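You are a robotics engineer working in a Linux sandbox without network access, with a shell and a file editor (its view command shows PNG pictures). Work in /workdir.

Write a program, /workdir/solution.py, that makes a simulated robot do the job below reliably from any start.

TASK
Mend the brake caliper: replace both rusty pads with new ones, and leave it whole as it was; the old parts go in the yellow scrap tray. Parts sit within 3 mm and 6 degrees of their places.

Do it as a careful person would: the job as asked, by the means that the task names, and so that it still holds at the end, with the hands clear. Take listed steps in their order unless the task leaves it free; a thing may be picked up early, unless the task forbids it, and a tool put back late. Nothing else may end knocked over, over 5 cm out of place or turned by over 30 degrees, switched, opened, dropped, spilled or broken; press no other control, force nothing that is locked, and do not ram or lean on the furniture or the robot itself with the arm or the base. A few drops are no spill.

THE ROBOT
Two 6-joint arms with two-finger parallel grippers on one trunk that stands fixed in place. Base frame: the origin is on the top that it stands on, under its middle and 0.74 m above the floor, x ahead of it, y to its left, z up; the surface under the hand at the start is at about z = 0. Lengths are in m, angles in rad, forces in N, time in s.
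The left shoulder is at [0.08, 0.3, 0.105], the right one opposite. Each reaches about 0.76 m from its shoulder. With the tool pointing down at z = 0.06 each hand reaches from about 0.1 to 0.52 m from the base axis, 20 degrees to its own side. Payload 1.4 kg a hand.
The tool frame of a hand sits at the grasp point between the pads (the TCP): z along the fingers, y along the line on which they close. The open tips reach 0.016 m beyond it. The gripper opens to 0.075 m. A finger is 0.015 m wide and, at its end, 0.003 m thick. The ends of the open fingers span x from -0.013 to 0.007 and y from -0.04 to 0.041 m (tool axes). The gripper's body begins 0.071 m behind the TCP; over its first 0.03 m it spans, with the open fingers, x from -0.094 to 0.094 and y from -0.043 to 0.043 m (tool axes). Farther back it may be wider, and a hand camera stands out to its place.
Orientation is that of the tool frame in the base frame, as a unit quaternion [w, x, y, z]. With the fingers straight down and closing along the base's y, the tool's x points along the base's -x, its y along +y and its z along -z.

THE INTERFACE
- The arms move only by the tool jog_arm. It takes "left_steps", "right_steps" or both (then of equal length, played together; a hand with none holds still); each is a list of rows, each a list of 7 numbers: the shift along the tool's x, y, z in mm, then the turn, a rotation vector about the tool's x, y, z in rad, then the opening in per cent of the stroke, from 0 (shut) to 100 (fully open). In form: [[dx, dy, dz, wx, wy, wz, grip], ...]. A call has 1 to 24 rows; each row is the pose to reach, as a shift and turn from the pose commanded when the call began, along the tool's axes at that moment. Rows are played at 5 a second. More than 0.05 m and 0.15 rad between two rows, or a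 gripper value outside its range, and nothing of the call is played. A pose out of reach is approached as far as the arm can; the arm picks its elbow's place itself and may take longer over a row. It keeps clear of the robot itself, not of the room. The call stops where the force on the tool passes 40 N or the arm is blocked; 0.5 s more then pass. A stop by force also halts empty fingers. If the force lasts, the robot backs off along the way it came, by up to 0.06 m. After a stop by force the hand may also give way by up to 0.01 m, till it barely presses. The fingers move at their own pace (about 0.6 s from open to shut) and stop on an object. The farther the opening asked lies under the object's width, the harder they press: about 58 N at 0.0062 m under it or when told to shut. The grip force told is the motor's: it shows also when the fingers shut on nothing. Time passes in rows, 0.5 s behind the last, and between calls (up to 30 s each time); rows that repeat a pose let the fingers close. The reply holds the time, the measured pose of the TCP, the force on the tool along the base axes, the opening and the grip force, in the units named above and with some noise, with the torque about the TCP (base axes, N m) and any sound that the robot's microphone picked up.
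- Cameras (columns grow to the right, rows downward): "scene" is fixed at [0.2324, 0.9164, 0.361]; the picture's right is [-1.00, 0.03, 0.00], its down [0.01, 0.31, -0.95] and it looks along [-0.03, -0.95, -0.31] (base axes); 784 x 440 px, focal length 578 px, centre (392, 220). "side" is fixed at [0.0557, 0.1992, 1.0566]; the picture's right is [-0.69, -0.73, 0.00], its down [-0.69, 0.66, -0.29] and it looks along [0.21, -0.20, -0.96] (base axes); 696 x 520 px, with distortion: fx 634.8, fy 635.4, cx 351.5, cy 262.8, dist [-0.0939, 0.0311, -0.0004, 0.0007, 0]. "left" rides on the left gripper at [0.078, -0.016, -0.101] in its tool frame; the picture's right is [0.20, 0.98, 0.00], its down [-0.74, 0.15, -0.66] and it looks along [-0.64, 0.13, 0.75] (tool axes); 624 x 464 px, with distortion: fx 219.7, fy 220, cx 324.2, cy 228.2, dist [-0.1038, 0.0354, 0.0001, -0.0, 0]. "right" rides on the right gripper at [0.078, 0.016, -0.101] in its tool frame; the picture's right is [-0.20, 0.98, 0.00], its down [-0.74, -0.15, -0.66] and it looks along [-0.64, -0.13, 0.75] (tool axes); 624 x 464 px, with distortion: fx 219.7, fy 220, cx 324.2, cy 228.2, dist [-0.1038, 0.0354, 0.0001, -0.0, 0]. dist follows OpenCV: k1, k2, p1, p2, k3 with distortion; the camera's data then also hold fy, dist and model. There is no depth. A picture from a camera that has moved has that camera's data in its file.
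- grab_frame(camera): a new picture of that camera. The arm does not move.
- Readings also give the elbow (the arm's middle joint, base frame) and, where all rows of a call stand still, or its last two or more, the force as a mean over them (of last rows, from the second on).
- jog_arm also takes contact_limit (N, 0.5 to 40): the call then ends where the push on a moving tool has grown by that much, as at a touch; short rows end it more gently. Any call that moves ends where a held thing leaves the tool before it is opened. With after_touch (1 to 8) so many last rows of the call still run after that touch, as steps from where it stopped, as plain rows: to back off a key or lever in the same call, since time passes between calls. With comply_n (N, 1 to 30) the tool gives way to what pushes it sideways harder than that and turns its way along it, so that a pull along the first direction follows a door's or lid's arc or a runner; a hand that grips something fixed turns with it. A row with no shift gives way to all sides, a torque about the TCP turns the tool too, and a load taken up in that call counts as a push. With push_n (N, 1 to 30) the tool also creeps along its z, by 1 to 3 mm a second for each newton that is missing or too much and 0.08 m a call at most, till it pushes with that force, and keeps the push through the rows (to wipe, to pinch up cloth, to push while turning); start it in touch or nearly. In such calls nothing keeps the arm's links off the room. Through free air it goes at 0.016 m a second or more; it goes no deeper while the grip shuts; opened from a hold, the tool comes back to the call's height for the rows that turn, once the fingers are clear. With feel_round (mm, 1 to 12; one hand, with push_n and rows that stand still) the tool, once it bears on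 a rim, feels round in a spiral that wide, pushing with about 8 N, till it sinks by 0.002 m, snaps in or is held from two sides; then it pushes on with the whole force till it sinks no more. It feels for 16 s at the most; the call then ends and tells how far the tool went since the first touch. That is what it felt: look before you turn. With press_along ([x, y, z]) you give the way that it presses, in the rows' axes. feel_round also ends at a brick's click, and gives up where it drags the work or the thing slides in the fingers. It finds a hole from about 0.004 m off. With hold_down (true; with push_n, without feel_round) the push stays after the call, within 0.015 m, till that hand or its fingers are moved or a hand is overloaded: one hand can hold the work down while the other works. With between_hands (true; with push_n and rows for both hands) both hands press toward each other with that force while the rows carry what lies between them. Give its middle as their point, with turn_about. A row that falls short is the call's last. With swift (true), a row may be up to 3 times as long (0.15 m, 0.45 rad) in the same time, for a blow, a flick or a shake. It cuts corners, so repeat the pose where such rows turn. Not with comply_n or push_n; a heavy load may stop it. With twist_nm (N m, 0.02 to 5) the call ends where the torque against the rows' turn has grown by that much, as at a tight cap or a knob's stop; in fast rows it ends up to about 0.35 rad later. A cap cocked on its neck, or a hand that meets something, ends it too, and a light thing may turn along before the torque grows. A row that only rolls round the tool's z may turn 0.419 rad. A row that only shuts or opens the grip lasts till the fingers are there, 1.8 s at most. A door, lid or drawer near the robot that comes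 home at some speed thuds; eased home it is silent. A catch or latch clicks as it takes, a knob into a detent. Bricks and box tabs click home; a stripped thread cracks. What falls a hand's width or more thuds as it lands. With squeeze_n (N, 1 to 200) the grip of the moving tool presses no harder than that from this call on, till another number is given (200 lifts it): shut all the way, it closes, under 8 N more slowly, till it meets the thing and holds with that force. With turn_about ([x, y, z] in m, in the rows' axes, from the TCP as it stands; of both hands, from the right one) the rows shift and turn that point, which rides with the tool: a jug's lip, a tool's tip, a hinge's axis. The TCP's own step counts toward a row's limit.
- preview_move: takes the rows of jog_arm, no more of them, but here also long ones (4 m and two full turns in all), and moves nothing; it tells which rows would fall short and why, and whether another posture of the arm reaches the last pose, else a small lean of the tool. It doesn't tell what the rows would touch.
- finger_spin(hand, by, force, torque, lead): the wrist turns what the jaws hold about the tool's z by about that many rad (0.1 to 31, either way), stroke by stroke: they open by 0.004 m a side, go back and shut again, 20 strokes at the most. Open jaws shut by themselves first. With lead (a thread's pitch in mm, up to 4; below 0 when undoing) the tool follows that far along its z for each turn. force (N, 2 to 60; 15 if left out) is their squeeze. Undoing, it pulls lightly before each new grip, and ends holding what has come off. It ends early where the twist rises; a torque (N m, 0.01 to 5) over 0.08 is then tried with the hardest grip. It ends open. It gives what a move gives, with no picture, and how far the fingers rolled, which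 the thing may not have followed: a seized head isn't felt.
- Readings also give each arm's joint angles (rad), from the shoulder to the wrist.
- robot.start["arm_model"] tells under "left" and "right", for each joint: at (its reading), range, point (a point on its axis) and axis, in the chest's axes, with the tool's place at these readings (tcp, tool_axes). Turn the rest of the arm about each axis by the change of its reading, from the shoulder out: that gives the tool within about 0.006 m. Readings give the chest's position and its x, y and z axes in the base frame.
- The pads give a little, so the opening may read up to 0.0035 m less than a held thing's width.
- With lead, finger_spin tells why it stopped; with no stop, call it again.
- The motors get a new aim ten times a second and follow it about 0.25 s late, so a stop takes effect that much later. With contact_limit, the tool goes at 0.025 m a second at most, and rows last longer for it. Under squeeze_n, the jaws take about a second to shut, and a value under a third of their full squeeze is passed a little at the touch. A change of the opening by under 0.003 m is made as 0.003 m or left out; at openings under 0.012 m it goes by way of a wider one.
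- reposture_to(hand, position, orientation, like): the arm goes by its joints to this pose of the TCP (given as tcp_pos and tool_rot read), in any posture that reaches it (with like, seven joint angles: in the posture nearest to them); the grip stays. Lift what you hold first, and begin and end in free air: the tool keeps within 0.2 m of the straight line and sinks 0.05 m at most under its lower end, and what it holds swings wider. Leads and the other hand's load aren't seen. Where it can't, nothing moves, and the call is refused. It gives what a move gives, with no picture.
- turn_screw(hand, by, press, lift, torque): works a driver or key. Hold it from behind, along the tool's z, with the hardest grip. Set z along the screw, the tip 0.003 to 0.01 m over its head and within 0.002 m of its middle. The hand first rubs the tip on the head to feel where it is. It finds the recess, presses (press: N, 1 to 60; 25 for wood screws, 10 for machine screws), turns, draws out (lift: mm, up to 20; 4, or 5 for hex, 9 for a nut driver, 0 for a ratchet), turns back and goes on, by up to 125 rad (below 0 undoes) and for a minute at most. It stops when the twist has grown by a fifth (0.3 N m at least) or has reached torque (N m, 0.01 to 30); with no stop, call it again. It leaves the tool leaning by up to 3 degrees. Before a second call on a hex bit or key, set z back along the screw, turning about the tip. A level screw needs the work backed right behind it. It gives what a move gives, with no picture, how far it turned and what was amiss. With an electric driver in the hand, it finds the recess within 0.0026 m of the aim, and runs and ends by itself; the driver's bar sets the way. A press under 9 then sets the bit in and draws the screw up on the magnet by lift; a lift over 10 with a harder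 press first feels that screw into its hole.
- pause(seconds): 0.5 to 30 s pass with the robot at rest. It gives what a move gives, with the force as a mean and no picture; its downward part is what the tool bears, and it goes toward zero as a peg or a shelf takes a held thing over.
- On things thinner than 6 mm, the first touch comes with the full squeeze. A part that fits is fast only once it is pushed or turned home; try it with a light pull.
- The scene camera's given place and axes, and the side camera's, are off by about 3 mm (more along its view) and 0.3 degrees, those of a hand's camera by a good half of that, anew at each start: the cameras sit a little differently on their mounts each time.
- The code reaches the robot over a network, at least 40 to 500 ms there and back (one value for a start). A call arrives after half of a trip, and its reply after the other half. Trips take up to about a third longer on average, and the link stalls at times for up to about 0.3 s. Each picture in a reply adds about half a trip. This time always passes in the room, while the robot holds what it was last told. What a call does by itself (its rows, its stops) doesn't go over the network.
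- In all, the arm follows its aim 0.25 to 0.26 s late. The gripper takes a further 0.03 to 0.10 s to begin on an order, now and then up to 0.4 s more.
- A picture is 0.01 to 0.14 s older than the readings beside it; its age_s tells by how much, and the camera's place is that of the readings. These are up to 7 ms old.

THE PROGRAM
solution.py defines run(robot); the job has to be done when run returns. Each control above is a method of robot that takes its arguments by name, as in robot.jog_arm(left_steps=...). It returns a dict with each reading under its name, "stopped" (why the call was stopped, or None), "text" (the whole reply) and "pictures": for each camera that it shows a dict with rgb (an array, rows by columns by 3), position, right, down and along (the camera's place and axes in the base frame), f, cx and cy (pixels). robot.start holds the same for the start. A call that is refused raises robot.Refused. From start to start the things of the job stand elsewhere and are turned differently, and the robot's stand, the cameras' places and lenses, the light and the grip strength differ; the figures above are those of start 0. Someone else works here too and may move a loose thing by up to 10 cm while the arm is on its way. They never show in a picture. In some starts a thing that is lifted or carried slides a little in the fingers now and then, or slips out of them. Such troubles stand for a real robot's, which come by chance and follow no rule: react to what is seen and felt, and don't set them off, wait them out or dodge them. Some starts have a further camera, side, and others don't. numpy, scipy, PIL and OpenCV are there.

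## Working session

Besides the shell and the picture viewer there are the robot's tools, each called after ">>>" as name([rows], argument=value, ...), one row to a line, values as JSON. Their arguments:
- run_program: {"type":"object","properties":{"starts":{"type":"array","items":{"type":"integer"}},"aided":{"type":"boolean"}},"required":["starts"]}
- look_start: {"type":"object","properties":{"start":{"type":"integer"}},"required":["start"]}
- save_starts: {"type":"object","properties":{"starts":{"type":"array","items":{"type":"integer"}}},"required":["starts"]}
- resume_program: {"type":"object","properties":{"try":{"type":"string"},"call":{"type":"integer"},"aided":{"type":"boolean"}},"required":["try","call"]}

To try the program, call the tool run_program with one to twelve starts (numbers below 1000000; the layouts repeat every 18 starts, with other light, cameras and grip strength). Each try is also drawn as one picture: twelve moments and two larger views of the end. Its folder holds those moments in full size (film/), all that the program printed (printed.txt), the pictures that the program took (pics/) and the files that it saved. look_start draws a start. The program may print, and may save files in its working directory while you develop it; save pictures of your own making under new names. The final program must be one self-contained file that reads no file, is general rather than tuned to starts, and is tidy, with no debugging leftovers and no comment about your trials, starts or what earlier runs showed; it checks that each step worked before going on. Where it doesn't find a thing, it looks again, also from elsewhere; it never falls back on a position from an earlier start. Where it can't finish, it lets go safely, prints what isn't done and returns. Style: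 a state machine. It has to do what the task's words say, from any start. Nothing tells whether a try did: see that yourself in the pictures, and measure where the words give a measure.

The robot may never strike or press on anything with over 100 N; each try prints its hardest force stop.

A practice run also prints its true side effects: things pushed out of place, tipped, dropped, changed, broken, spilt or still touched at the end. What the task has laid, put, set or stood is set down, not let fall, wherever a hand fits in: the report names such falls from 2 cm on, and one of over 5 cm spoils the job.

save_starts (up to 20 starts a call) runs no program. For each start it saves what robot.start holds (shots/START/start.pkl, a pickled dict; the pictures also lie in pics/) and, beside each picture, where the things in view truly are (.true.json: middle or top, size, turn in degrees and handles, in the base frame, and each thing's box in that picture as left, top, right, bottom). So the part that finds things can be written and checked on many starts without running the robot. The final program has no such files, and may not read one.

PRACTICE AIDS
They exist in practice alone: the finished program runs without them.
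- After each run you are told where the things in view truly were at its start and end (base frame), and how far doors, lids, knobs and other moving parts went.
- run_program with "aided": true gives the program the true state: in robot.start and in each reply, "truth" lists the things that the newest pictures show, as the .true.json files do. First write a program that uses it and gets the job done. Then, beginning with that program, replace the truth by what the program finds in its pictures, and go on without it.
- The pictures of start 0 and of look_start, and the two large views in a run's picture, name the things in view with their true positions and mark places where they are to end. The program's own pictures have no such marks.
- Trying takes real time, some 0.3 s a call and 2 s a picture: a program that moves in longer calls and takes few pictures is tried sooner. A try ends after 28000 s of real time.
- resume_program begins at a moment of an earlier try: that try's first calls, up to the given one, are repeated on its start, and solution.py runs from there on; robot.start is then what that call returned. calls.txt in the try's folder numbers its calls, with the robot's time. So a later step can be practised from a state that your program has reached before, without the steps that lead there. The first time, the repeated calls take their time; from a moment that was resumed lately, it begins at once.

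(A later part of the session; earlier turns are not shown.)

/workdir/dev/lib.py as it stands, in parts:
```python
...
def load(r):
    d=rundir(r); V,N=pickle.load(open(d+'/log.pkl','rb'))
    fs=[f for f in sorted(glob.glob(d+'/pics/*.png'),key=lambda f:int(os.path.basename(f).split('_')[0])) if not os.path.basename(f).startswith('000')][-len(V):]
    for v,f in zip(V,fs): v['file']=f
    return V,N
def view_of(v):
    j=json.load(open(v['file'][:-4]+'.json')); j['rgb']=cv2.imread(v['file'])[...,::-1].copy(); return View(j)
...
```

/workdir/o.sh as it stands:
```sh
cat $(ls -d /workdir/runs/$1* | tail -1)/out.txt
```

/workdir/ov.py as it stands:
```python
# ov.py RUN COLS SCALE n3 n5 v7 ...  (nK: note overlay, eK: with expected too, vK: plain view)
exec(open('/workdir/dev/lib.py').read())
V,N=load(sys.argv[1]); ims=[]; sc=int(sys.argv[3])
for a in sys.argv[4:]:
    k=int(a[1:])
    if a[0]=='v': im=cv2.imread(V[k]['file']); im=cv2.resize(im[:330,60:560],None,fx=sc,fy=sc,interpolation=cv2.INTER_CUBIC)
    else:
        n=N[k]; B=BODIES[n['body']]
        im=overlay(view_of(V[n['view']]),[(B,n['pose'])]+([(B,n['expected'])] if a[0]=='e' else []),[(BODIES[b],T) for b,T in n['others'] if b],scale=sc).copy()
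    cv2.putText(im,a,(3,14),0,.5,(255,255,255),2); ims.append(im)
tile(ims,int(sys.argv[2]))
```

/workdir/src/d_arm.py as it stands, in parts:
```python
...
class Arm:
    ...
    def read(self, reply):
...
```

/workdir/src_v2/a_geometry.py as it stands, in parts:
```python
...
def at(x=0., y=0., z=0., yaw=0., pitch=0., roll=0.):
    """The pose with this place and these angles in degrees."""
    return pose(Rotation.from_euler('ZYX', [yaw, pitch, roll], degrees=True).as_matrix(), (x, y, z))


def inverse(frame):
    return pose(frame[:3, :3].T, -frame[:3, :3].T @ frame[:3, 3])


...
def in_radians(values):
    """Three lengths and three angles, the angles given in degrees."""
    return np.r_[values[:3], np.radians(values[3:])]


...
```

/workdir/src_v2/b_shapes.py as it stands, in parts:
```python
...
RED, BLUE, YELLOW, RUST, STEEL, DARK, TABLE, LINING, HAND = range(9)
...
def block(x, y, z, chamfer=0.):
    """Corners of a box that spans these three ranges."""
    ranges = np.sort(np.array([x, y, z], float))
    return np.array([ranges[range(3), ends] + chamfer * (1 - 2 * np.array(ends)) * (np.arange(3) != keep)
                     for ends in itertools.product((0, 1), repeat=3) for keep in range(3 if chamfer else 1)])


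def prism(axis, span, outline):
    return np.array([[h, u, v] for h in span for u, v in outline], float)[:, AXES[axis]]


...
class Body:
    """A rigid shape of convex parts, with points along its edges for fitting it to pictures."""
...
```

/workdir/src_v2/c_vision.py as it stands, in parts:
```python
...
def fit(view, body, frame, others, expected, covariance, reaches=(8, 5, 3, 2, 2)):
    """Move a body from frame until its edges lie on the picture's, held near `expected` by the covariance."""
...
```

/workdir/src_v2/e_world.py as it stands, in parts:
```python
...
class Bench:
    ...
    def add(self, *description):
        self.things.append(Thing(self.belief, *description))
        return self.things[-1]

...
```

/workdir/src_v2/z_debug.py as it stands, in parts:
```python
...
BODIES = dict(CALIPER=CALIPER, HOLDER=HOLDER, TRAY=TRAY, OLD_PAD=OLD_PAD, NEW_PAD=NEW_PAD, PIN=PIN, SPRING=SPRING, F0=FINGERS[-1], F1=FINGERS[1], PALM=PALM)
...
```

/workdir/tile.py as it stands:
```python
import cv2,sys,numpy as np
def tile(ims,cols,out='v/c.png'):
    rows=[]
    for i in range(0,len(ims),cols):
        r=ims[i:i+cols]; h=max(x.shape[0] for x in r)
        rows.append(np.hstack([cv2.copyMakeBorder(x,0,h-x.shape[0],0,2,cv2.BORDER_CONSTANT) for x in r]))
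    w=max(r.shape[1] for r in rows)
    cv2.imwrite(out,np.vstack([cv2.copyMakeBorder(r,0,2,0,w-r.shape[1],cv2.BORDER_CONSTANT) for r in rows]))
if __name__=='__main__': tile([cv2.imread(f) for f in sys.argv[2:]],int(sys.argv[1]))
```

```bash
cd /workdir; for r in 017_start2 017_start6 017_start3; do echo "#### $r"; sh o.sh $r | awk '/== take spring/{n++} n>=2' | head -62 | cut -c1-190; done
```

```text
#### 017_start2
== take spring 0 480.5
  #62 n105 spring q0.80 n283 l0.97 [1.1 1.8 0.6 -0.1 -0.0 0.3] 
  #63 n106 spring q0.75 n283 l0.97 [0.3 -2.2 0.4 -0.1 -0.1 -0.1] 
  #64 n107 spring q0.54 n177 l0.85 [-0.7 -0.7 0.4 -0.1 -0.0 -0.0] BAD
  #64 n108 spring q0.57 n148 l0.90 [1.7 -5.9 -1.4 0.3 0.1 -0.9] 
grasp spring 49.5 [-0.6 0.2 1.1 -0.1 0.0 0.1]
  #65 n109 spring q0.73 n178 l0.92 [0.2 -0.4 -1.5 -0.5 -0.3 0.2] 
    in hand [-0.4 -0.0 1.5 -0.0 -0.6 -0.2] 49.5
== seat_spring spring 0 497.5
  #66 n110 spring q0.62 n162 l0.87 [-0.0 -0.1 -0.4 -0.1 0.1 0.1] 
    in hand [-0.5 -0.0 1.9 0.0 -0.6 -0.3] 49.5
  #66 n111 caliper q0.72 n444 l0.85 [0.1 -0.9 1.3 -0.2 -0.0 0.1] 
  #67 n112 spring q0.62 n170 l0.86 [-0.0 0.0 0.3 0.0 -0.0 0.0] 
    in hand [-0.5 -0.0 1.6 0.0 -0.6 -0.4] 49.5
  #67 n113 caliper q0.71 n383 l0.89 [1.2 0.1 1.0 -0.1 -0.1 0.1] 
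  lower 3 [-0.8 -0.7 2.4 -0.0 -0.0 -0.2] [0.7, -1.1, 1.4]
  lower 0 [-0.4 -0.3 0.3 -0.0 -0.0 -0.2] [0.8, -0.2, 0.1]
  lower -2 [0.2 -0.5 -0.5 -0.2 -0.3 -0.1] [1.9, -1.7, 3.8]
  lower -4 [-0.3 -1.0 -0.9 -0.3 -0.2 -0.1] [1.6, -0.4, 7.4]
  #68 n114 caliper q0.70 n412 l0.87 [-2.1 -0.5 -0.5 0.0 0.2 -0.1] 
  #68 n115 spring q0.34 n113 l0.62 [1.1 0.5 -0.2 0.2 -0.7 -1.0] BAD
TROUBLE the spring is not where it was [([1, 6, 90], -90.0, 18)]
== regroup spring 0 518.8
== look_for spring 0 518.8
  #69 n116 caliper q0.69 n834 l0.78 [-3.6 5.1 0.7 0.5 0.1 0.3] BAD
  #69 n117 caliper q0.69 n838 l0.81 [-3.6 5.2 0.7 0.6 0.1 0.3] 
  #69 n118 holder q0.92 n215 l0.92 [0.9 1.1 -0.2 0.1 -0.0 -0.2] 
discover spring [(0.84, array([447.,  -1.,   0.]), 130), (0.8, array([441.,  -4.,   0.]), 150)]
identify [0.14 0.   0.  ]
  #70 n119 caliper q0.78 n949 l0.82 [-1.0 3.6 0.1 0.5 0.0 -0.0] 
  #70 n120 holder q0.94 n454 l0.86 [1.5 -0.0 -0.4 0.0 0.1 -0.0] 
  #70 n121 tray q0.70 n96 l0.91 [1.1 0.9 0.4 0.1 -0.1 -0.1] BAD
  #70 n122 tray q0.96 n87 l0.92 [1.3 3.5 0.4 0.0 -0.0 -0.2] 
discover spring [(0.6, array([516., -99.,  -0.]), 10), (0.59, array([513., -96.,  -0.]), 0)]
identify [0.2  0.42 0.37]
  #71 n123 caliper q0.69 n796 l0.83 [-2.6 0.1 -0.9 0.0 0.4 0.2] BAD
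  #71 n124 caliper q0.70 n799 l0.82 [-2.6 0.1 -0.9 0.1 0.4 0.2] 
  #71 n125 holder q0.00 n0 l-1.00 [0.0 0.0 0.0 0.0 0.0 0.0] BAD
  #71 n126 holder q0.00 n0 l-1.00 [0.0 0.0 0.0 0.0 0.0 0.0] BAD
discover spring [(0.69, array([188., -89.,   0.]), 110), (0.69, array([182., -89.,   0.]), 60)]
identify [0.62 0.   0.  ]
  #71 n127 spring q0.62 n201 l0.84 [1.0 2.3 2.0 2.0 -0.1 -1.0] 
found spring ajar [353.7 -59.6 81.7 1.8 0.4 -4.1] [([1, 6, 90], -90.0, 18)]
== take spring 0 538.9
  #72 n128 caliper q0.73 n452 l0.84 [0.3 0.1 -0.2 -0.0 0.1 -0.1] 
  #72 n129 spring q0.34 n96 l0.61 [1.0 1.1 -0.2 1.9 -0.5 -0.9] BAD
TROUBLE the spring is not where it was [([1, 6, 90], -90.0, 18)]
== regroup spring 0 550.7
== look_for spring 0 552.7
  #73 n130 caliper q0.67 n838 l0.83 [-0.1 2.6 0.4 0.3 -0.1 0.2] BAD
  #73 n131 caliper q0.68 n847 l0.83 [-0.1 2.7 0.4 0.3 -0.1 0.2] 
  #73 n132 holder q0.91 n244 l0.92 [-0.2 -0.1 -0.3 0.1 0.1 -0.4] 
discover spring [(0.88, array([447.,  -4.,   0.]), 120), (0.86, array([447.,  -1.,   0.]), 130)]
identify [0.18 0.   0.  ]
  #74 n133 caliper q0.79 n950 l0.82 [0.3 2.6 0.6 0.3 -0.2 0.1] 
  #74 n134 holder q0.96 n453 l0.85 [0.7 -0.2 -0.3 0.1 0.1 0.0] 
  #74 n135 tray q0.95 n87 l0.88 [-1.2 -0.7 -0.1 -0.0 0.0 0.1] 
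discover spring [(0.63, array([513.,  12.,   0.]), 0), (0.61, array([516.,  15.,   0.]), 10)]
identify [0.31 0.33 0.36]
  #75 n136 caliper q0.73 n814 l0.84 [-1.8 -0.4 -0.8 -0.1 0.3 0.0] 
  #75 n137 holder q0.00 n0 l-1.00 [0.0 0.0 0.0 0.0 0.0 0.0] BAD
  #75 n138 holder q0.00 n0 l-1.00 [0.0 0.0 0.0 0.0 0.0 0.0] BAD
#### 017_start6
== take spring 0 371.0
  #59 n104 spring q0.74 n267 l0.93 [-2.8 2.2 1.3 -0.2 -0.2 -0.0] 
  #60 n105 spring q0.68 n249 l0.93 [0.1 -1.3 0.3 -0.1 -0.0 -0.1] 
  #61 n106 spring q0.50 n172 l0.60 [0.1 -0.3 0.6 -0.1 -0.1 -0.1] BAD
  #61 n107 spring q0.61 n158 l0.62 [2.4 -1.1 0.2 -0.0 -0.1 -0.6] 
grasp spring 49.5 [-0.2 -1.3 -0.4 -0.3 -0.1 -0.1]
  #62 n108 spring q0.64 n149 l0.69 [-0.2 0.1 -0.2 0.3 1.0 -0.2] 
    in hand [-0.0 0.0 0.2 -0.0 1.1 0.2] 49.5
== seat_spring spring 0 387.8
TROUBLE something slipped out of the left hand [([-225, 62, 6], 40.0, 0)]
== regroup spring 0 390.2
== look_for spring 0 390.2
  #63 n109 caliper q0.83 n768 l0.80 [1.6 -0.8 1.0 -0.1 -0.2 0.1] 
  #63 n110 tray q0.75 n145 l0.96 [0.6 -1.0 0.1 0.0 -0.1 -0.1] 
discover spring [(0.89, array([131., 160.,   0.]), 130), (0.88, array([132., 160.,   0.]), 130), (0.88, array([132., 161.,   0.]), 130)]
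identify [0.15 0.85 0.84 0.84 0.85 0.85]
  #63 n111 spring q0.85 n391 l0.84 [-0.0 1.0 0.1 -0.0 0.0 0.8] 
found spring table [131.0 161.0 0.0 -0.0 -0.0 130.8] [([-225, 62, 6], 40.0, 0)]
== take spring 0 393.3
  #64 n112 spring q0.76 n237 l0.96 [-3.1 -1.4 0.3 -0.1 -0.0 -0.1] 
  #65 n113 spring q0.71 n218 l0.95 [0.0 -0.6 1.5 -0.2 -0.1 -0.1] 
  #66 n114 spring q0.56 n163 l0.95 [0.2 -0.4 0.4 -0.0 -0.0 -0.0] BAD
  #66 n115 spring q0.70 n177 l0.96 [-2.5 -2.6 -0.5 0.1 0.0 0.1] 
grasp spring 49.5 [-0.4 -0.1 -0.2 -0.0 0.3 0.4]
  #67 n116 spring q0.75 n146 l0.93 [0.3 0.1 0.2 0.6 -1.1 -0.3] 
    in hand [-0.0 0.0 -0.2 -0.3 1.2 0.3] 49.5
== seat_spring spring 0 410.9
  #68 n117 spring q0.62 n159 l0.69 [-0.1 0.1 -0.0 0.3 0.1 0.1] 
    in hand [-0.0 -0.0 -0.2 -0.2 1.5 0.2] 49.5
  #68 n118 caliper q0.72 n435 l0.79 [-0.1 0.2 -0.2 0.0 0.0 0.1] 
  #69 n119 spring q0.62 n161 l0.74 [-0.1 -0.0 -0.0 -0.0 0.0 -0.0] 
    in hand [-0.0 -0.1 -0.2 -0.1 1.5 0.2] 49.5
  #69 n120 caliper q0.71 n376 l0.81 [-0.3 -0.1 0.4 -0.0 0.0 -0.1] 
  lower 3 [-0.2 -0.2 4.0 -0.0 -0.1 0.1] [1.2, -0.6, 0.6]
  lower 0 [0.0 0.4 1.7 0.1 -0.2 0.2] [-0.6, 0.5, -0.1]
  lower -2 [-0.1 0.2 1.2 -0.3 -0.2 0.2] [2.1, 0.0, 6.1]
  lower -4 [-0.7 -1.0 0.6 -0.5 -0.2 0.3] [1.2, 1.0, 9.3]
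  #70 n121 caliper q0.70 n412 l0.77 [-0.8 -0.8 -0.1 -0.0 0.1 -0.1] 
  #70 n122 spring q0.32 n97 l0.52 [0.3 0.5 -0.0 0.7 0.3 -0.9] BAD
TROUBLE the spring is not where it was [([1, 6, 90], 91.0, 17)]
== regroup spring 0 428.8
== look_for spring 0 428.8
  #71 n123 caliper q0.77 n878 l0.84 [0.3 0.8 -0.1 0.1 -0.1 0.1] 
  #71 n124 tray q0.93 n55 l0.92 [-0.5 0.3 0.1 0.0 0.0 0.1] 
discover spring [(0.73, array([452.,  73.,  -0.]), 160), (0.7, array([446.,  73.,  -0.]), 170)]
identify [0.14 0.   0.  ]
  #72 n125 caliper q0.72 n797 l0.89 [-0.2 0.8 -1.0 0.1 0.2 0.1] 
  #72 n126 tray q0.00 n0 l-1.00 [0.0 0.0 0.0 0.0 0.0 0.0] BAD
  #72 n127 tray q0.00 n0 l-1.00 [0.0 0.0 0.0 0.0 0.0 0.0] BAD
discover spring [(0.66, array([545., 177.,   0.]), 0), (0.64, array([542., 168.,   0.]), 170)]
identify [0.47 0.15 0.15]
  #73 n128 caliper q0.82 n915 l0.84 [0.6 -0.1 1.3 -0.1 -0.2 -0.1] 
  #73 n129 holder q0.04 n20 l-1.00 [-1.0 0.0 -0.0 0.0 0.0 -0.1] BAD
  #73 n130 holder q1.00 n30 l-1.00 [-2.0 -1.1 -0.0 0.0 0.0 -0.5] 
  #73 n131 tray q0.72 n359 l0.96 [3.8 1.8 -1.9 -0.4 -0.0 0.2] 
discover spring [(0.89, array([300., 187.,   0.]), 70), (0.87, array([309., 187.,   0.]), 60), (0.82, array([466., 140.,   0.]), 30)]
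identify [0.17 0.03 0.07 0.11 0.07]
  #74 n132 caliper q0.79 n965 l0.88 [-1.1 1.4 -0.7 0.1 0.2 0.1] 
  #74 n133 tray q0.53 n137 l0.91 [-1.2 -0.5 -0.2 -0.0 0.0 0.1] BAD
  #74 n134 tray q0.95 n84 l0.90 [-4.4 -3.2 -0.1 -0.0 0.0 -0.0] 
discover spring [(0.79, array([427.,  80.,  -0.]), 150), (0.76, array([427.,  80.,  -0.]), 160)]
identify [0.3 0.  0. ]
#### 017_start3
== take spring 0 427.3
  #69 n113 spring q0.79 n291 l0.94 [1.4 -0.1 1.2 -0.2 -0.1 0.2] 
  #70 n114 spring q0.75 n270 l0.93 [0.3 -0.6 0.7 -0.1 -0.1 -0.0] 
  #71 n115 spring q0.63 n204 l0.72 [-0.4 -1.0 0.6 -0.1 -0.0 -0.0] 
grasp spring 49.3 [-0.3 0.1 -0.1 0.0 0.2 0.1]
  #72 n116 spring q0.59 n179 l0.72 [-0.2 0.1 0.6 0.1 0.3 0.1] 
    in hand [0.1 -0.0 -0.6 0.2 0.2 -0.1] 49.3
== seat_spring spring 0 440.5
  #73 n117 spring q0.40 n113 l0.32 [0.1 0.1 1.1 0.1 -0.0 -0.1] BAD
  #73 n118 spring q0.74 n199 l0.47 [-0.3 2.9 -0.3 14.5 0.2 -0.5] 
    in hand [-0.1 -0.3 0.2 0.3 14.7 0.4] 49.3
  #73 n119 caliper q0.77 n471 l0.87 [0.0 0.4 -0.4 -0.0 0.2 0.1] 
  #74 n120 spring q0.58 n155 l0.27 [-0.1 -0.2 -0.1 -0.0 -0.0 -0.0] 
    in hand [-0.3 -0.3 0.3 0.3 14.7 0.4] 49.3
  #74 n121 caliper q0.66 n338 l0.79 [-0.0 0.3 -0.4 0.0 0.1 0.0] 
  lower 3 [-0.4 -0.1 3.3 0.1 0.1 -0.1] [0.6, -0.5, 1.5]
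  lower 0 [-0.5 -0.4 -0.0 0.1 0.1 -0.1] [0.3, -0.1, 1.7]
  lower -2 [0.3 -1.3 -0.7 -0.2 0.0 -0.2] [0.7, -0.6, 2.1]
  lower -4 [-0.0 -2.8 -1.6 -0.6 -0.0 -0.4] [-0.5, 1.6, 3.6]
  lower -7 [-0.7 -3.8 -1.7 -1.1 0.2 -0.7] [0.0, 2.7, 9.1]
  #75 n122 caliper q0.74 n319 l0.79 [-0.9 -0.8 0.7 -0.1 0.0 -0.3] 
  #75 n123 spring q0.74 n203 l0.80 [0.3 -0.9 0.3 -0.7 -0.2 0.1] 
  #76 n124 caliper q0.80 n826 l0.87 [-1.5 0.3 -1.2 0.2 0.1 -0.0] 
  #76 n125 spring q0.78 n280 l0.83 [0.0 -1.0 -0.5 -0.1 0.2 -0.1] 
spring [0.3 -1.8 -0.2 -0.7 0.1 0.0] [([0, -2, 87], -90.0, 0)]
TROUBLE the spring does not lie in the notches [([0, -2, 87], -90.0, 0)]
== regroup spring 0 465.1
== take spring 0 465.1
  #77 n126 caliper q0.79 n467 l0.71 [0.5 0.5 0.1 -0.0 0.1 0.2] 
  #77 n127 spring q0.77 n287 l0.92 [0.0 -0.3 -0.1 0.0 -0.2 -0.1] 
  #78 n128 caliper q0.75 n406 l0.80 [-0.2 0.1 0.2 0.0 0.0 -0.2] 
  #78 n129 spring q0.75 n200 l0.72 [0.1 -0.2 -0.3 -0.0 -0.2 0.1] 
grasp spring 49.6 [0.5 -0.9 -0.3 -0.1 0.1 -0.2]
  #79 n130 spring q0.70 n193 l0.54 [-0.3 -0.2 -0.6 -0.1 0.3 0.0] 
    in hand [-0.2 -0.2 0.6 0.3 -0.1 -0.0] 49.6
== seat_spring spring 0 477.1
  #80 n131 spring q0.72 n196 l0.53 [-0.1 -0.0 -0.0 0.1 0.1 -0.2] 
    in hand [-0.2 -0.2 0.7 0.4 -0.1 0.1] 49.6
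  #80 n132 caliper q0.72 n472 l0.76 [-1.6 -0.8 -0.6 0.0 0.2 -0.2] 
  #81 n133 spring q0.74 n200 l0.57 [-0.1 -0.1 0.1 -0.1 0.0 0.1] 
    in hand [-0.2 -0.3 0.6 0.5 -0.2 0.1] 49.6
  #81 n134 caliper q0.77 n435 l0.84 [-0.4 0.3 0.0 0.0 0.1 -0.0] 
  lower 3 [-0.2 0.4 3.6 -0.0 0.0 0.3] [0.5, -0.8, -0.6]
  lower 0 [0.5 0.2 2.1 -0.1 -0.0 0.3] [0.5, -0.2, 0.3]
  lower -2 [0.4 -0.0 0.5 -0.2 -0.1 0.3] [-0.8, 0.3, 0.7]
  lower -4 [1.0 -0.8 -1.3 -0.4 -0.2 0.3] [0.2, -0.5, 3.4]
  lower -7 [0.5 -1.1 -1.8 -0.7 -0.0 0.1] [0.8, -1.1, 6.1]
  #82 n135 caliper q0.71 n439 l0.77 [1.7 1.1 -0.2 0.0 -0.0 0.3] 
  #82 n136 spring q0.77 n272 l0.91 [0.1 -0.4 -0.4 -0.2 0.1 0.3] 
  #83 n137 caliper q0.79 n809 l0.85 [-1.9 -0.4 -0.6 0.1 0.1 -0.0] 
  #83 n138 spring q0.84 n294 l0.86 [-0.0 0.2 0.3 0.1 0.2 -0.1] 
spring [0.1 -0.1 -0.1 -0.2 0.3 0.2] [([0, 0, 87], -90.0, 0)]
== take pin -1 498.8
  #84 n139 caliper q0.75 n689 l0.83 [-0.1 -1.3 1.5 -0.3 -0.1 -0.1] 
  #84 n140 pin q0.61 n220 l0.80 [-0.6 -0.6 -0.5 -0.0 -0.3 0.3] 
  #85 n141 caliper q0.76 n573 l0.77 [-1.2 -1.5 -0.0 -0.0 0.0 -0.3] 
  #85 n142 pin q0.54 n169 l0.74 [-0.2 0.1 0.2 -0.0 0.1 -0.0] 
grasp pin 13.6 [-0.2 0.4 -0.5 -0.1 -0.0 0.2]
== press_pin pin -1 506.9
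  slide 67 F0.0 [0.3 0.7 -0.2 -0.0 0.1 0.2] [-0.2, 0.1, -0.7]  [(69, 0, 86, -1.0, 2)]
  slide 62 F0.0 [0.4 0.6 -0.2 0.1 0.3 0.2] [-0.3, 1.5, 0.5]  [(64, 0, 86, -1.0, 2)]
  slide 57 F0.0 [0.8 0.5 -0.5 -0.0 0.2 0.2] [-0.5, 2.0, -0.4]  [(58, 0, 86, -1.0, 2)]
```

```bash
cd /workdir && python ov.py 017_start2 3 4 e107 e108 n109 n112 n115 && cp v/c.png v/a.png && python ov.py 017_start6 3 4 e114 e115 n116 n119 n122
```

```text
(no output)
```

View /workdir/v/a.png

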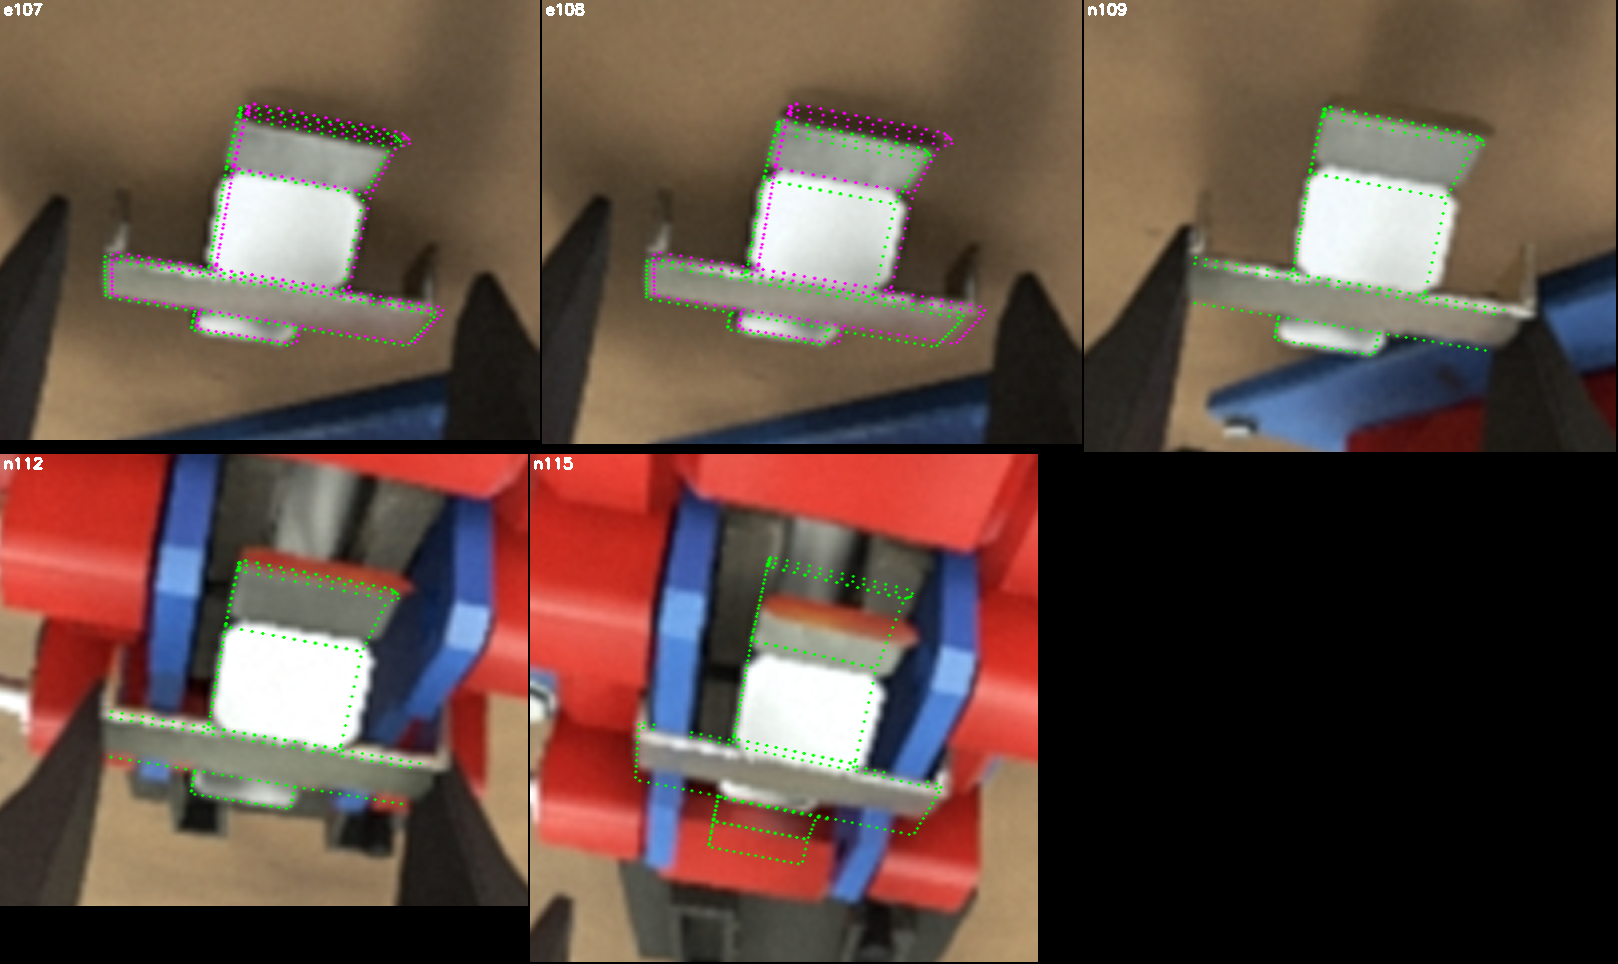

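View /workdir/v/c.png

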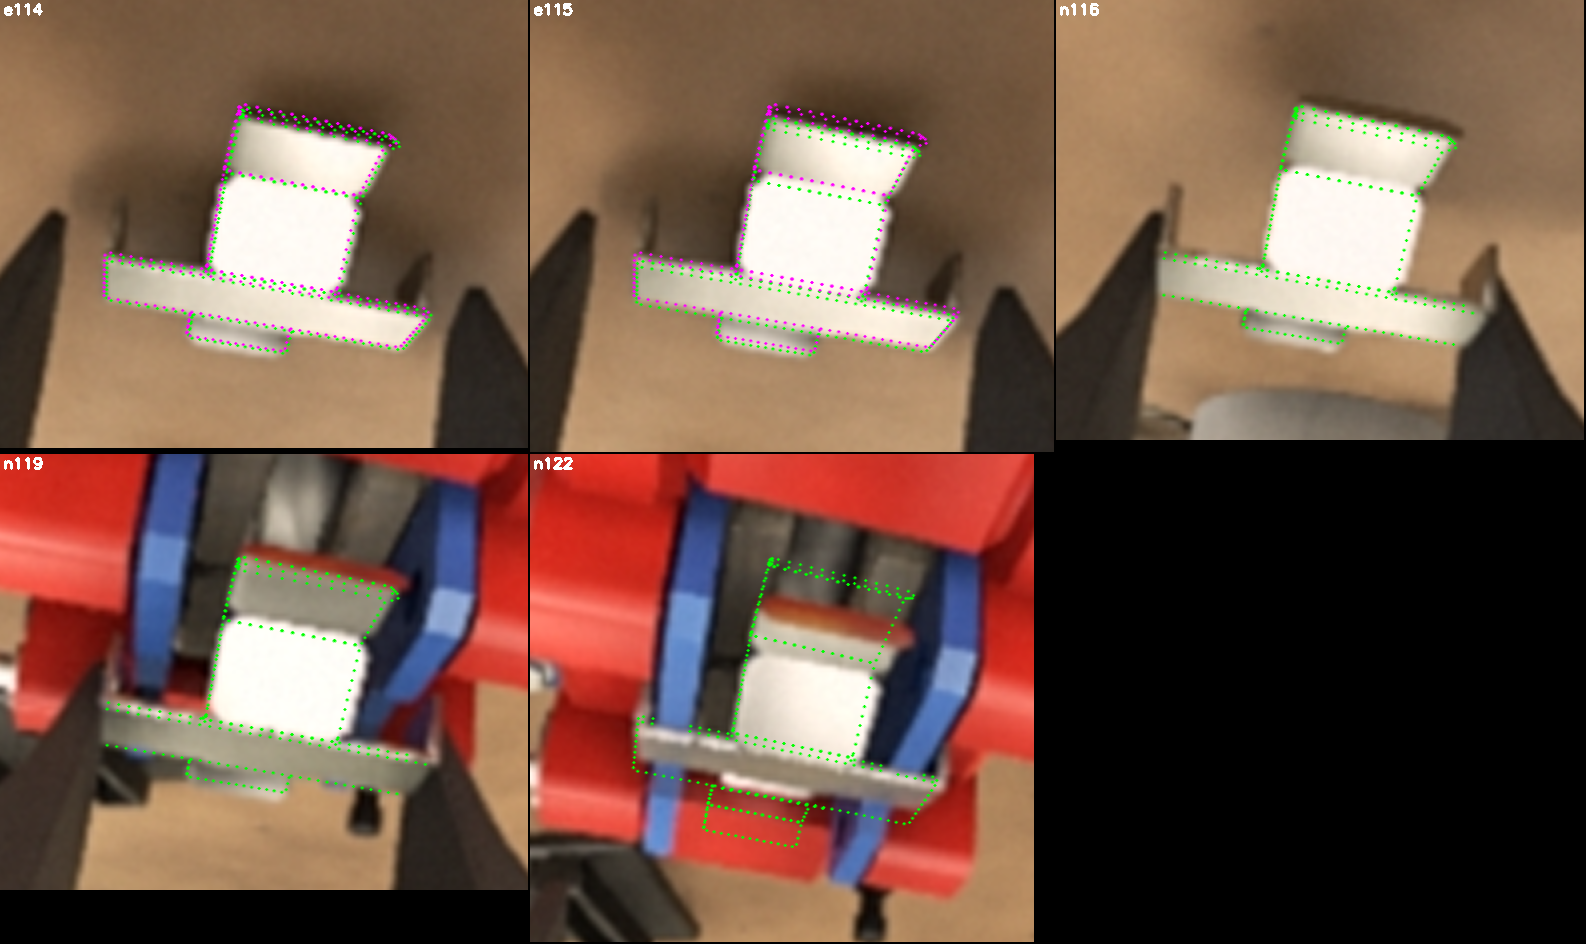

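```bash
cd /workdir && cat > dev/s1.py <<'E'
exec(open('/workdir/dev/lib.py').read())
def variant(tip,tabs=False,notip=False):
    wing = [(0, 12.5), (8.1, 12.5), (18, 1.5), (32.1, 1.5), (36.1, 5.2)]
    P=[(block((-24.9, 24.9), (-7, 7), (12, 13)), STEEL)] + [
        (prism('x', (-9.9, 9.9), [(s * y, z - below) for y, z in stretch for below in (0, 1)]), tip if k==3 else STEEL)
        for s in SIGNS for k,stretch in enumerate(zip(wing, wing[1:])) if not (notip and k==3)]
    return Body(P,1.5)
VS={'old':variant(STEEL),'hand':variant(HAND),'notip':variant(STEEL,notip=True),'table':variant(TABLE)}
for r in sys.argv[1:]:
    V,N=load(r); seen=set()
    for i,n in enumerate(N):
        if n['name']!='spring' or n['view'] in seen or n['place'] not in('table','held','seated') or n['view']>70: continue
        seen.add(n['view']); view=view_of(V[n['view']]); others=[(BODIES[b],T) for b,T in n['others'] if b]
        s=f"{r[4:]} n{i:3d} {n['place'][:4]} d{np.linalg.norm(n['expected'][:3,3]):.0f} "
        R=np.kron(np.eye(2),n['expected'][:3,:3]); cov=R@np.diag(in_radians((6,6,1.5,1,1,5))**2)@R.T
        for k,B in VS.items():
            fs=[fit(view,B,n['expected']@at(y=y),others,n['expected'],cov,(6,4,3,2,2)) for y in (-4,0,4)]
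            f=max(fs,key=lambda f:f.quality); e=(inverse(n['expected'])@f.pose)[:3,3]
            s+=f"| {k} q{f.quality:.2f} {e[0]:4.1f} {e[1]:4.1f} {e[2]:4.1f} "
        print(s)
E
python dev/s1.py 017_start2 017_start6 017_start1 017_start4
```

```text
start2 n 31 seat d159 | old q0.77 -0.1  0.3  0.0 | hand q0.77 -0.1  0.3 -0.0 | notip q0.71 -0.1  0.4  0.0 | table q0.73 -0.1  0.4  0.0 
start2 n 33 seat d142 | old q0.81  0.5 -0.4 -0.5 | hand q0.81  0.5 -0.5 -0.6 | notip q0.79  0.4 -0.2 -0.4 | table q0.72  0.5 -0.6 -0.6 
start2 n 34 held d142 | old q0.73 -0.4  0.2  0.1 | hand q0.85 -0.2  0.5  0.1 | notip q0.76 -0.3  0.3  0.0 | table q0.63 -0.4  0.2  0.0 
start2 n 35 held d142 | old q0.57  0.3 -0.3  0.2 | hand q0.80  0.5 -0.3  0.1 | notip q0.64  0.6 -0.4  0.0 | table q0.78  0.3 -0.3  0.2 
start2 n 36 tabl d158 | old q0.70 -1.0 -5.0  0.7 | hand q0.77 -1.0 -5.1  0.5 | notip q0.72 -1.0 -4.8  0.7 | table q0.75 -1.0 -4.8  0.7 
start2 n105 tabl d198 | old q0.80  1.8  0.8  0.4 | hand q0.94  1.9  0.6  0.2 | notip q0.93  1.9  0.7  0.2 | table q0.94  1.9  0.9  0.4 
start2 n106 tabl d160 | old q0.73 -0.9 -2.3  0.1 | hand q0.80 -0.9 -2.4  0.1 | notip q0.74 -0.9 -2.2  0.2 | table q0.79 -0.9 -2.3  0.1 
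start2 n107 tabl d142 | old q0.57 -1.2 -0.9  0.1 | hand q0.83 -1.2 -0.7  0.0 | notip q0.67 -1.2 -0.7  0.0 | table q0.77 -1.2 -0.9  0.0 
start2 n109 held d142 | old q0.65  0.2  0.7 -0.7 | hand q0.72 -0.2  2.9 -0.3 | notip q0.66 -0.3  1.2 -0.8 | table q0.71  0.2  3.9 -0.0 
start2 n110 held d143 | old q0.69 -0.2  3.3  0.7 | hand q0.71  0.1  2.0  0.2 | notip q0.56  0.0  1.3 -0.1 | table q0.61 -0.1  2.0  0.2 
start2 n112 held d143 | old q0.61  0.0  1.3  0.1 | hand q0.67  0.1  1.5  0.2 | notip q0.58  0.1  1.1  0.0 | table q0.58  0.0  1.3  0.2 
start6 n 29 seat d161 | old q0.74 -0.3  0.2 -0.1 | hand q0.80 -0.2  0.2 -0.1 | notip q0.74 -0.2  0.2 -0.1 | table q0.70 -0.3  0.2 -0.1 
start6 n 31 seat d144 | old q0.79  0.2 -0.1 -0.2 | hand q0.79  0.3 -0.2 -0.3 | notip q0.81  0.2  0.1 -0.1 | table q0.73  0.2 -0.5 -0.3 
start6 n 32 held d143 | old q0.75 -0.4  0.4  0.2 | hand q0.85 -0.2 -0.2 -0.1 | notip q0.86 -0.3  0.4  0.1 | table q0.72 -0.1 -0.0 -0.0 
start6 n 33 held d143 | old q0.50 -0.0 -3.2  0.1 | hand q0.66 -0.2 -0.1  0.1 | notip q0.57 -0.2 -0.0  0.1 | table q0.65 -0.0 -0.3  0.1 
start6 n 35 tabl d155 | old q0.27 -2.7  1.1  0.0 | hand q0.26 -2.7  0.5  0.1 | notip q0.77 -2.5 -7.7  0.9 | table q0.79 -2.5 -7.6  1.0 
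start6 n104 tabl d199 | old q0.70  1.4  2.4  0.4 | hand q0.84  1.4  2.2  0.1 | notip q0.84  1.4  2.1  0.1 | table q0.85  1.4  2.8  0.8 
start6 n105 tabl d161 | old q0.68 -1.3 -0.3  0.3 | hand q0.75 -1.3 -0.7  0.1 | notip q0.77 -1.3 -0.1  0.4 | table q0.84 -1.3 -0.0  0.5 
start6 n106 tabl d144 | old q0.62 -0.4 -2.4  0.3 | hand q0.70 -0.4 -0.4  0.4 | notip q0.62 -0.4 -0.4  0.4 | table q0.73 -0.4 -0.9  0.3 
start6 n108 held d143 | old q0.68  0.3 -1.2 -0.4 | hand q0.76 -0.1  0.7  0.0 | notip q0.63 -0.1 -0.4 -0.3 | table q0.72 -0.1  1.0  0.1 
start6 n111 tabl d275 | old q0.85  0.8 -0.6  0.3 | hand q0.89  0.7 -0.6  0.1 | notip q0.92  0.8 -0.6  0.2 | table q0.91  0.8 -0.6  0.4 
start6 n112 tabl d200 | old q0.76 -1.0 -3.3  0.4 | hand q0.86 -0.9 -3.0  0.5 | notip q0.77 -0.8 -2.3  0.8 | table q0.74 -0.9 -3.1  0.4 
start6 n113 tabl d161 | old q0.70  0.5 -1.4  0.9 | hand q0.84  0.5 -1.4  0.8 | notip q0.76  0.5 -1.9  0.6 | table q0.78  0.5 -1.2  0.9 
start6 n114 tabl d145 | old q0.68  0.4 -3.1 -0.2 | hand q0.81  0.5 -0.1  0.3 | notip q0.77  0.5 -0.4  0.3 | table q0.83  0.5 -0.1  0.4 
start6 n116 held d143 | old q0.69  0.5 -1.3 -0.4 | hand q0.74 -0.2 -0.3 -0.0 | notip q0.75 -0.3 -0.9 -0.1 | table q0.65 -0.2 -1.1 -0.2 
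start6 n117 held d143 | old q0.62 -0.1 -0.3 -0.2 | hand q0.77 -0.3  1.9  0.4 | notip q0.66 -0.1  0.2 -0.0 | table q0.68 -0.3  2.8  0.5 
start6 n119 held d143 | old q0.60 -0.1  0.0  0.0 | hand q0.68 -0.2  1.3  0.3 | notip q0.62 -0.2  0.0  0.0 | table q0.50 -0.2  1.4  0.1 
start1 n 27 seat d162 | old q0.81 -0.1  0.0 -0.2 | hand q0.85 -0.1  0.1 -0.2 | notip q0.79 -0.1  0.1 -0.2 | table q0.75 -0.1  0.0 -0.2 
start1 n 29 seat d144 | old q0.81  0.2 -0.3 -0.3 | hand q0.87  0.1 -0.3 -0.4 | notip q0.85  0.1  0.0 -0.3 | table q0.74  0.2 -0.5 -0.4 
start1 n 30 held d143 | old q0.71 -0.3 -1.6  0.1 | hand q0.76 -0.2 -1.5  0.1 | notip q0.79 -0.2 -1.1  0.2 | table q0.68 -0.1 -1.9 -0.1 
start1 n 31 held d143 | old q0.45 -0.1 -2.1  0.4 | hand q0.52 -0.1  1.5 -0.4 | notip q0.48  0.1 -2.0  0.5 | table q0.48  0.0 -2.1  0.4 
start1 n 33 tabl d166 | old q0.76  0.4 -1.0 -0.1 | hand q0.93  0.4 -0.6 -0.0 | notip q0.85  0.4 -1.0 -0.2 | table q0.86  0.4 -1.0 -0.2 
start1 n 99 tabl d199 | old q0.77 -0.6 -0.0 -0.1 | hand q0.90 -0.6  0.5  0.1 | notip q0.89 -0.6 -0.0 -0.2 | table q0.91 -0.6 -0.0 -0.2 
start1 n100 tabl d161 | old q0.71 -0.2 -0.4 -0.1 | hand q0.77 -0.1 -0.8 -0.4 | notip q0.72 -0.2 -0.4 -0.1 | table q0.76 -0.2 -0.3 -0.1 
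start1 n101 tabl d144 | old q0.63  1.2 -0.0 -0.0 | hand q0.87  1.1  0.3  0.0 | notip q0.71  1.0  0.3  0.0 | table q0.81  1.1  0.0 -0.0 
start1 n103 held d143 | old q0.61 -0.1 -0.3 -0.6 | hand q0.88 -0.1  1.9  0.1 | notip q0.64 -0.1  1.6  0.0 | table q0.77 -0.2  1.8  0.1 
start1 n104 held d143 | old q0.62  0.2  1.8  0.5 | hand q0.77 -0.1  1.3  0.3 | notip q0.69 -0.1  0.4  0.0 | table q0.78 -0.1  2.5  0.8 
start1 n106 held d143 | old q0.61  0.1 -1.6 -0.4 | hand q0.68 -0.1  1.3  0.4 | notip q0.64 -0.1  0.4  0.1 | table q0.67 -0.1  2.1  0.7 
start4 n 28 seat d163 | old q0.83 -0.1 -0.2 -0.3 | hand q0.87 -0.1 -0.3 -0.4 | notip q0.81 -0.1 -0.1 -0.3 | table q0.78 -0.1 -0.1 -0.3 
start4 n 30 seat d146 | old q0.86  0.2  0.2 -0.2 | hand q0.88  0.3 -0.2 -0.4 | notip q0.92  0.3  0.3 -0.2 | table q0.79  0.3 -0.4 -0.3 
start4 n 31 held d144 | old q0.69 -0.2  0.5  0.3 | hand q0.85  0.1  0.1  0.2 | notip q0.77  0.1  0.3  0.3 | table q0.69 -0.1  0.0  0.2 
start4 n 32 held d144 | old q0.41 -0.7  0.7 -0.2 | hand q0.37 -0.6 -1.0  0.2 | notip q0.41 -0.7  0.7 -0.2 | table q0.52 -0.9  2.2 -0.8 
start4 n 34 tabl d160 | old q0.23 -2.5 -1.0 -0.1 | hand q0.23 -2.4 -1.1 -0.1 | notip q0.22 -2.4 -2.0  0.2 | table q0.20 -2.4 -2.1  0.2 
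start4 n 96 tabl d197 | old q0.80  0.7 -1.2  0.4 | hand q0.91  0.7 -1.2  0.4 | notip q0.89  0.7 -1.1  0.5 | table q0.92  0.7 -1.1  0.6 
start4 n 97 tabl d160 | old q0.73 -0.3 -0.9  0.4 | hand q0.82 -0.3 -0.9  0.3 | notip q0.81 -0.3 -0.8  0.4 | table q0.82 -0.3 -0.8  0.4 
start4 n 98 tabl d144 | old q0.65  0.1 -3.1  0.4 | hand q0.82  0.1 -0.4  0.4 | notip q0.68  0.1 -0.4  0.4 | table q0.79  0.1 -0.4  0.5 
start4 n 99 held d144 | old q0.67  0.4 -2.7 -0.4 | hand q0.75 -0.0 -0.0  0.2 | notip q0.61 -0.0  0.0  0.3 | table q0.74  0.1 -0.3  0.2 
start4 n100 held d143 | old q0.73 -0.4  3.7 -1.0 | hand q0.86 -0.3  3.8 -1.0 | notip q0.82 -0.3  3.9 -0.9 | table q0.82 -0.4  3.8 -1.0 
start4 n102 held d144 | old q0.71 -0.3  2.3  0.8 | hand q0.85 -0.2  1.6  0.5 | notip q0.76 -0.1  1.6  0.5 | table q0.83 -0.3  2.4  0.8 
```

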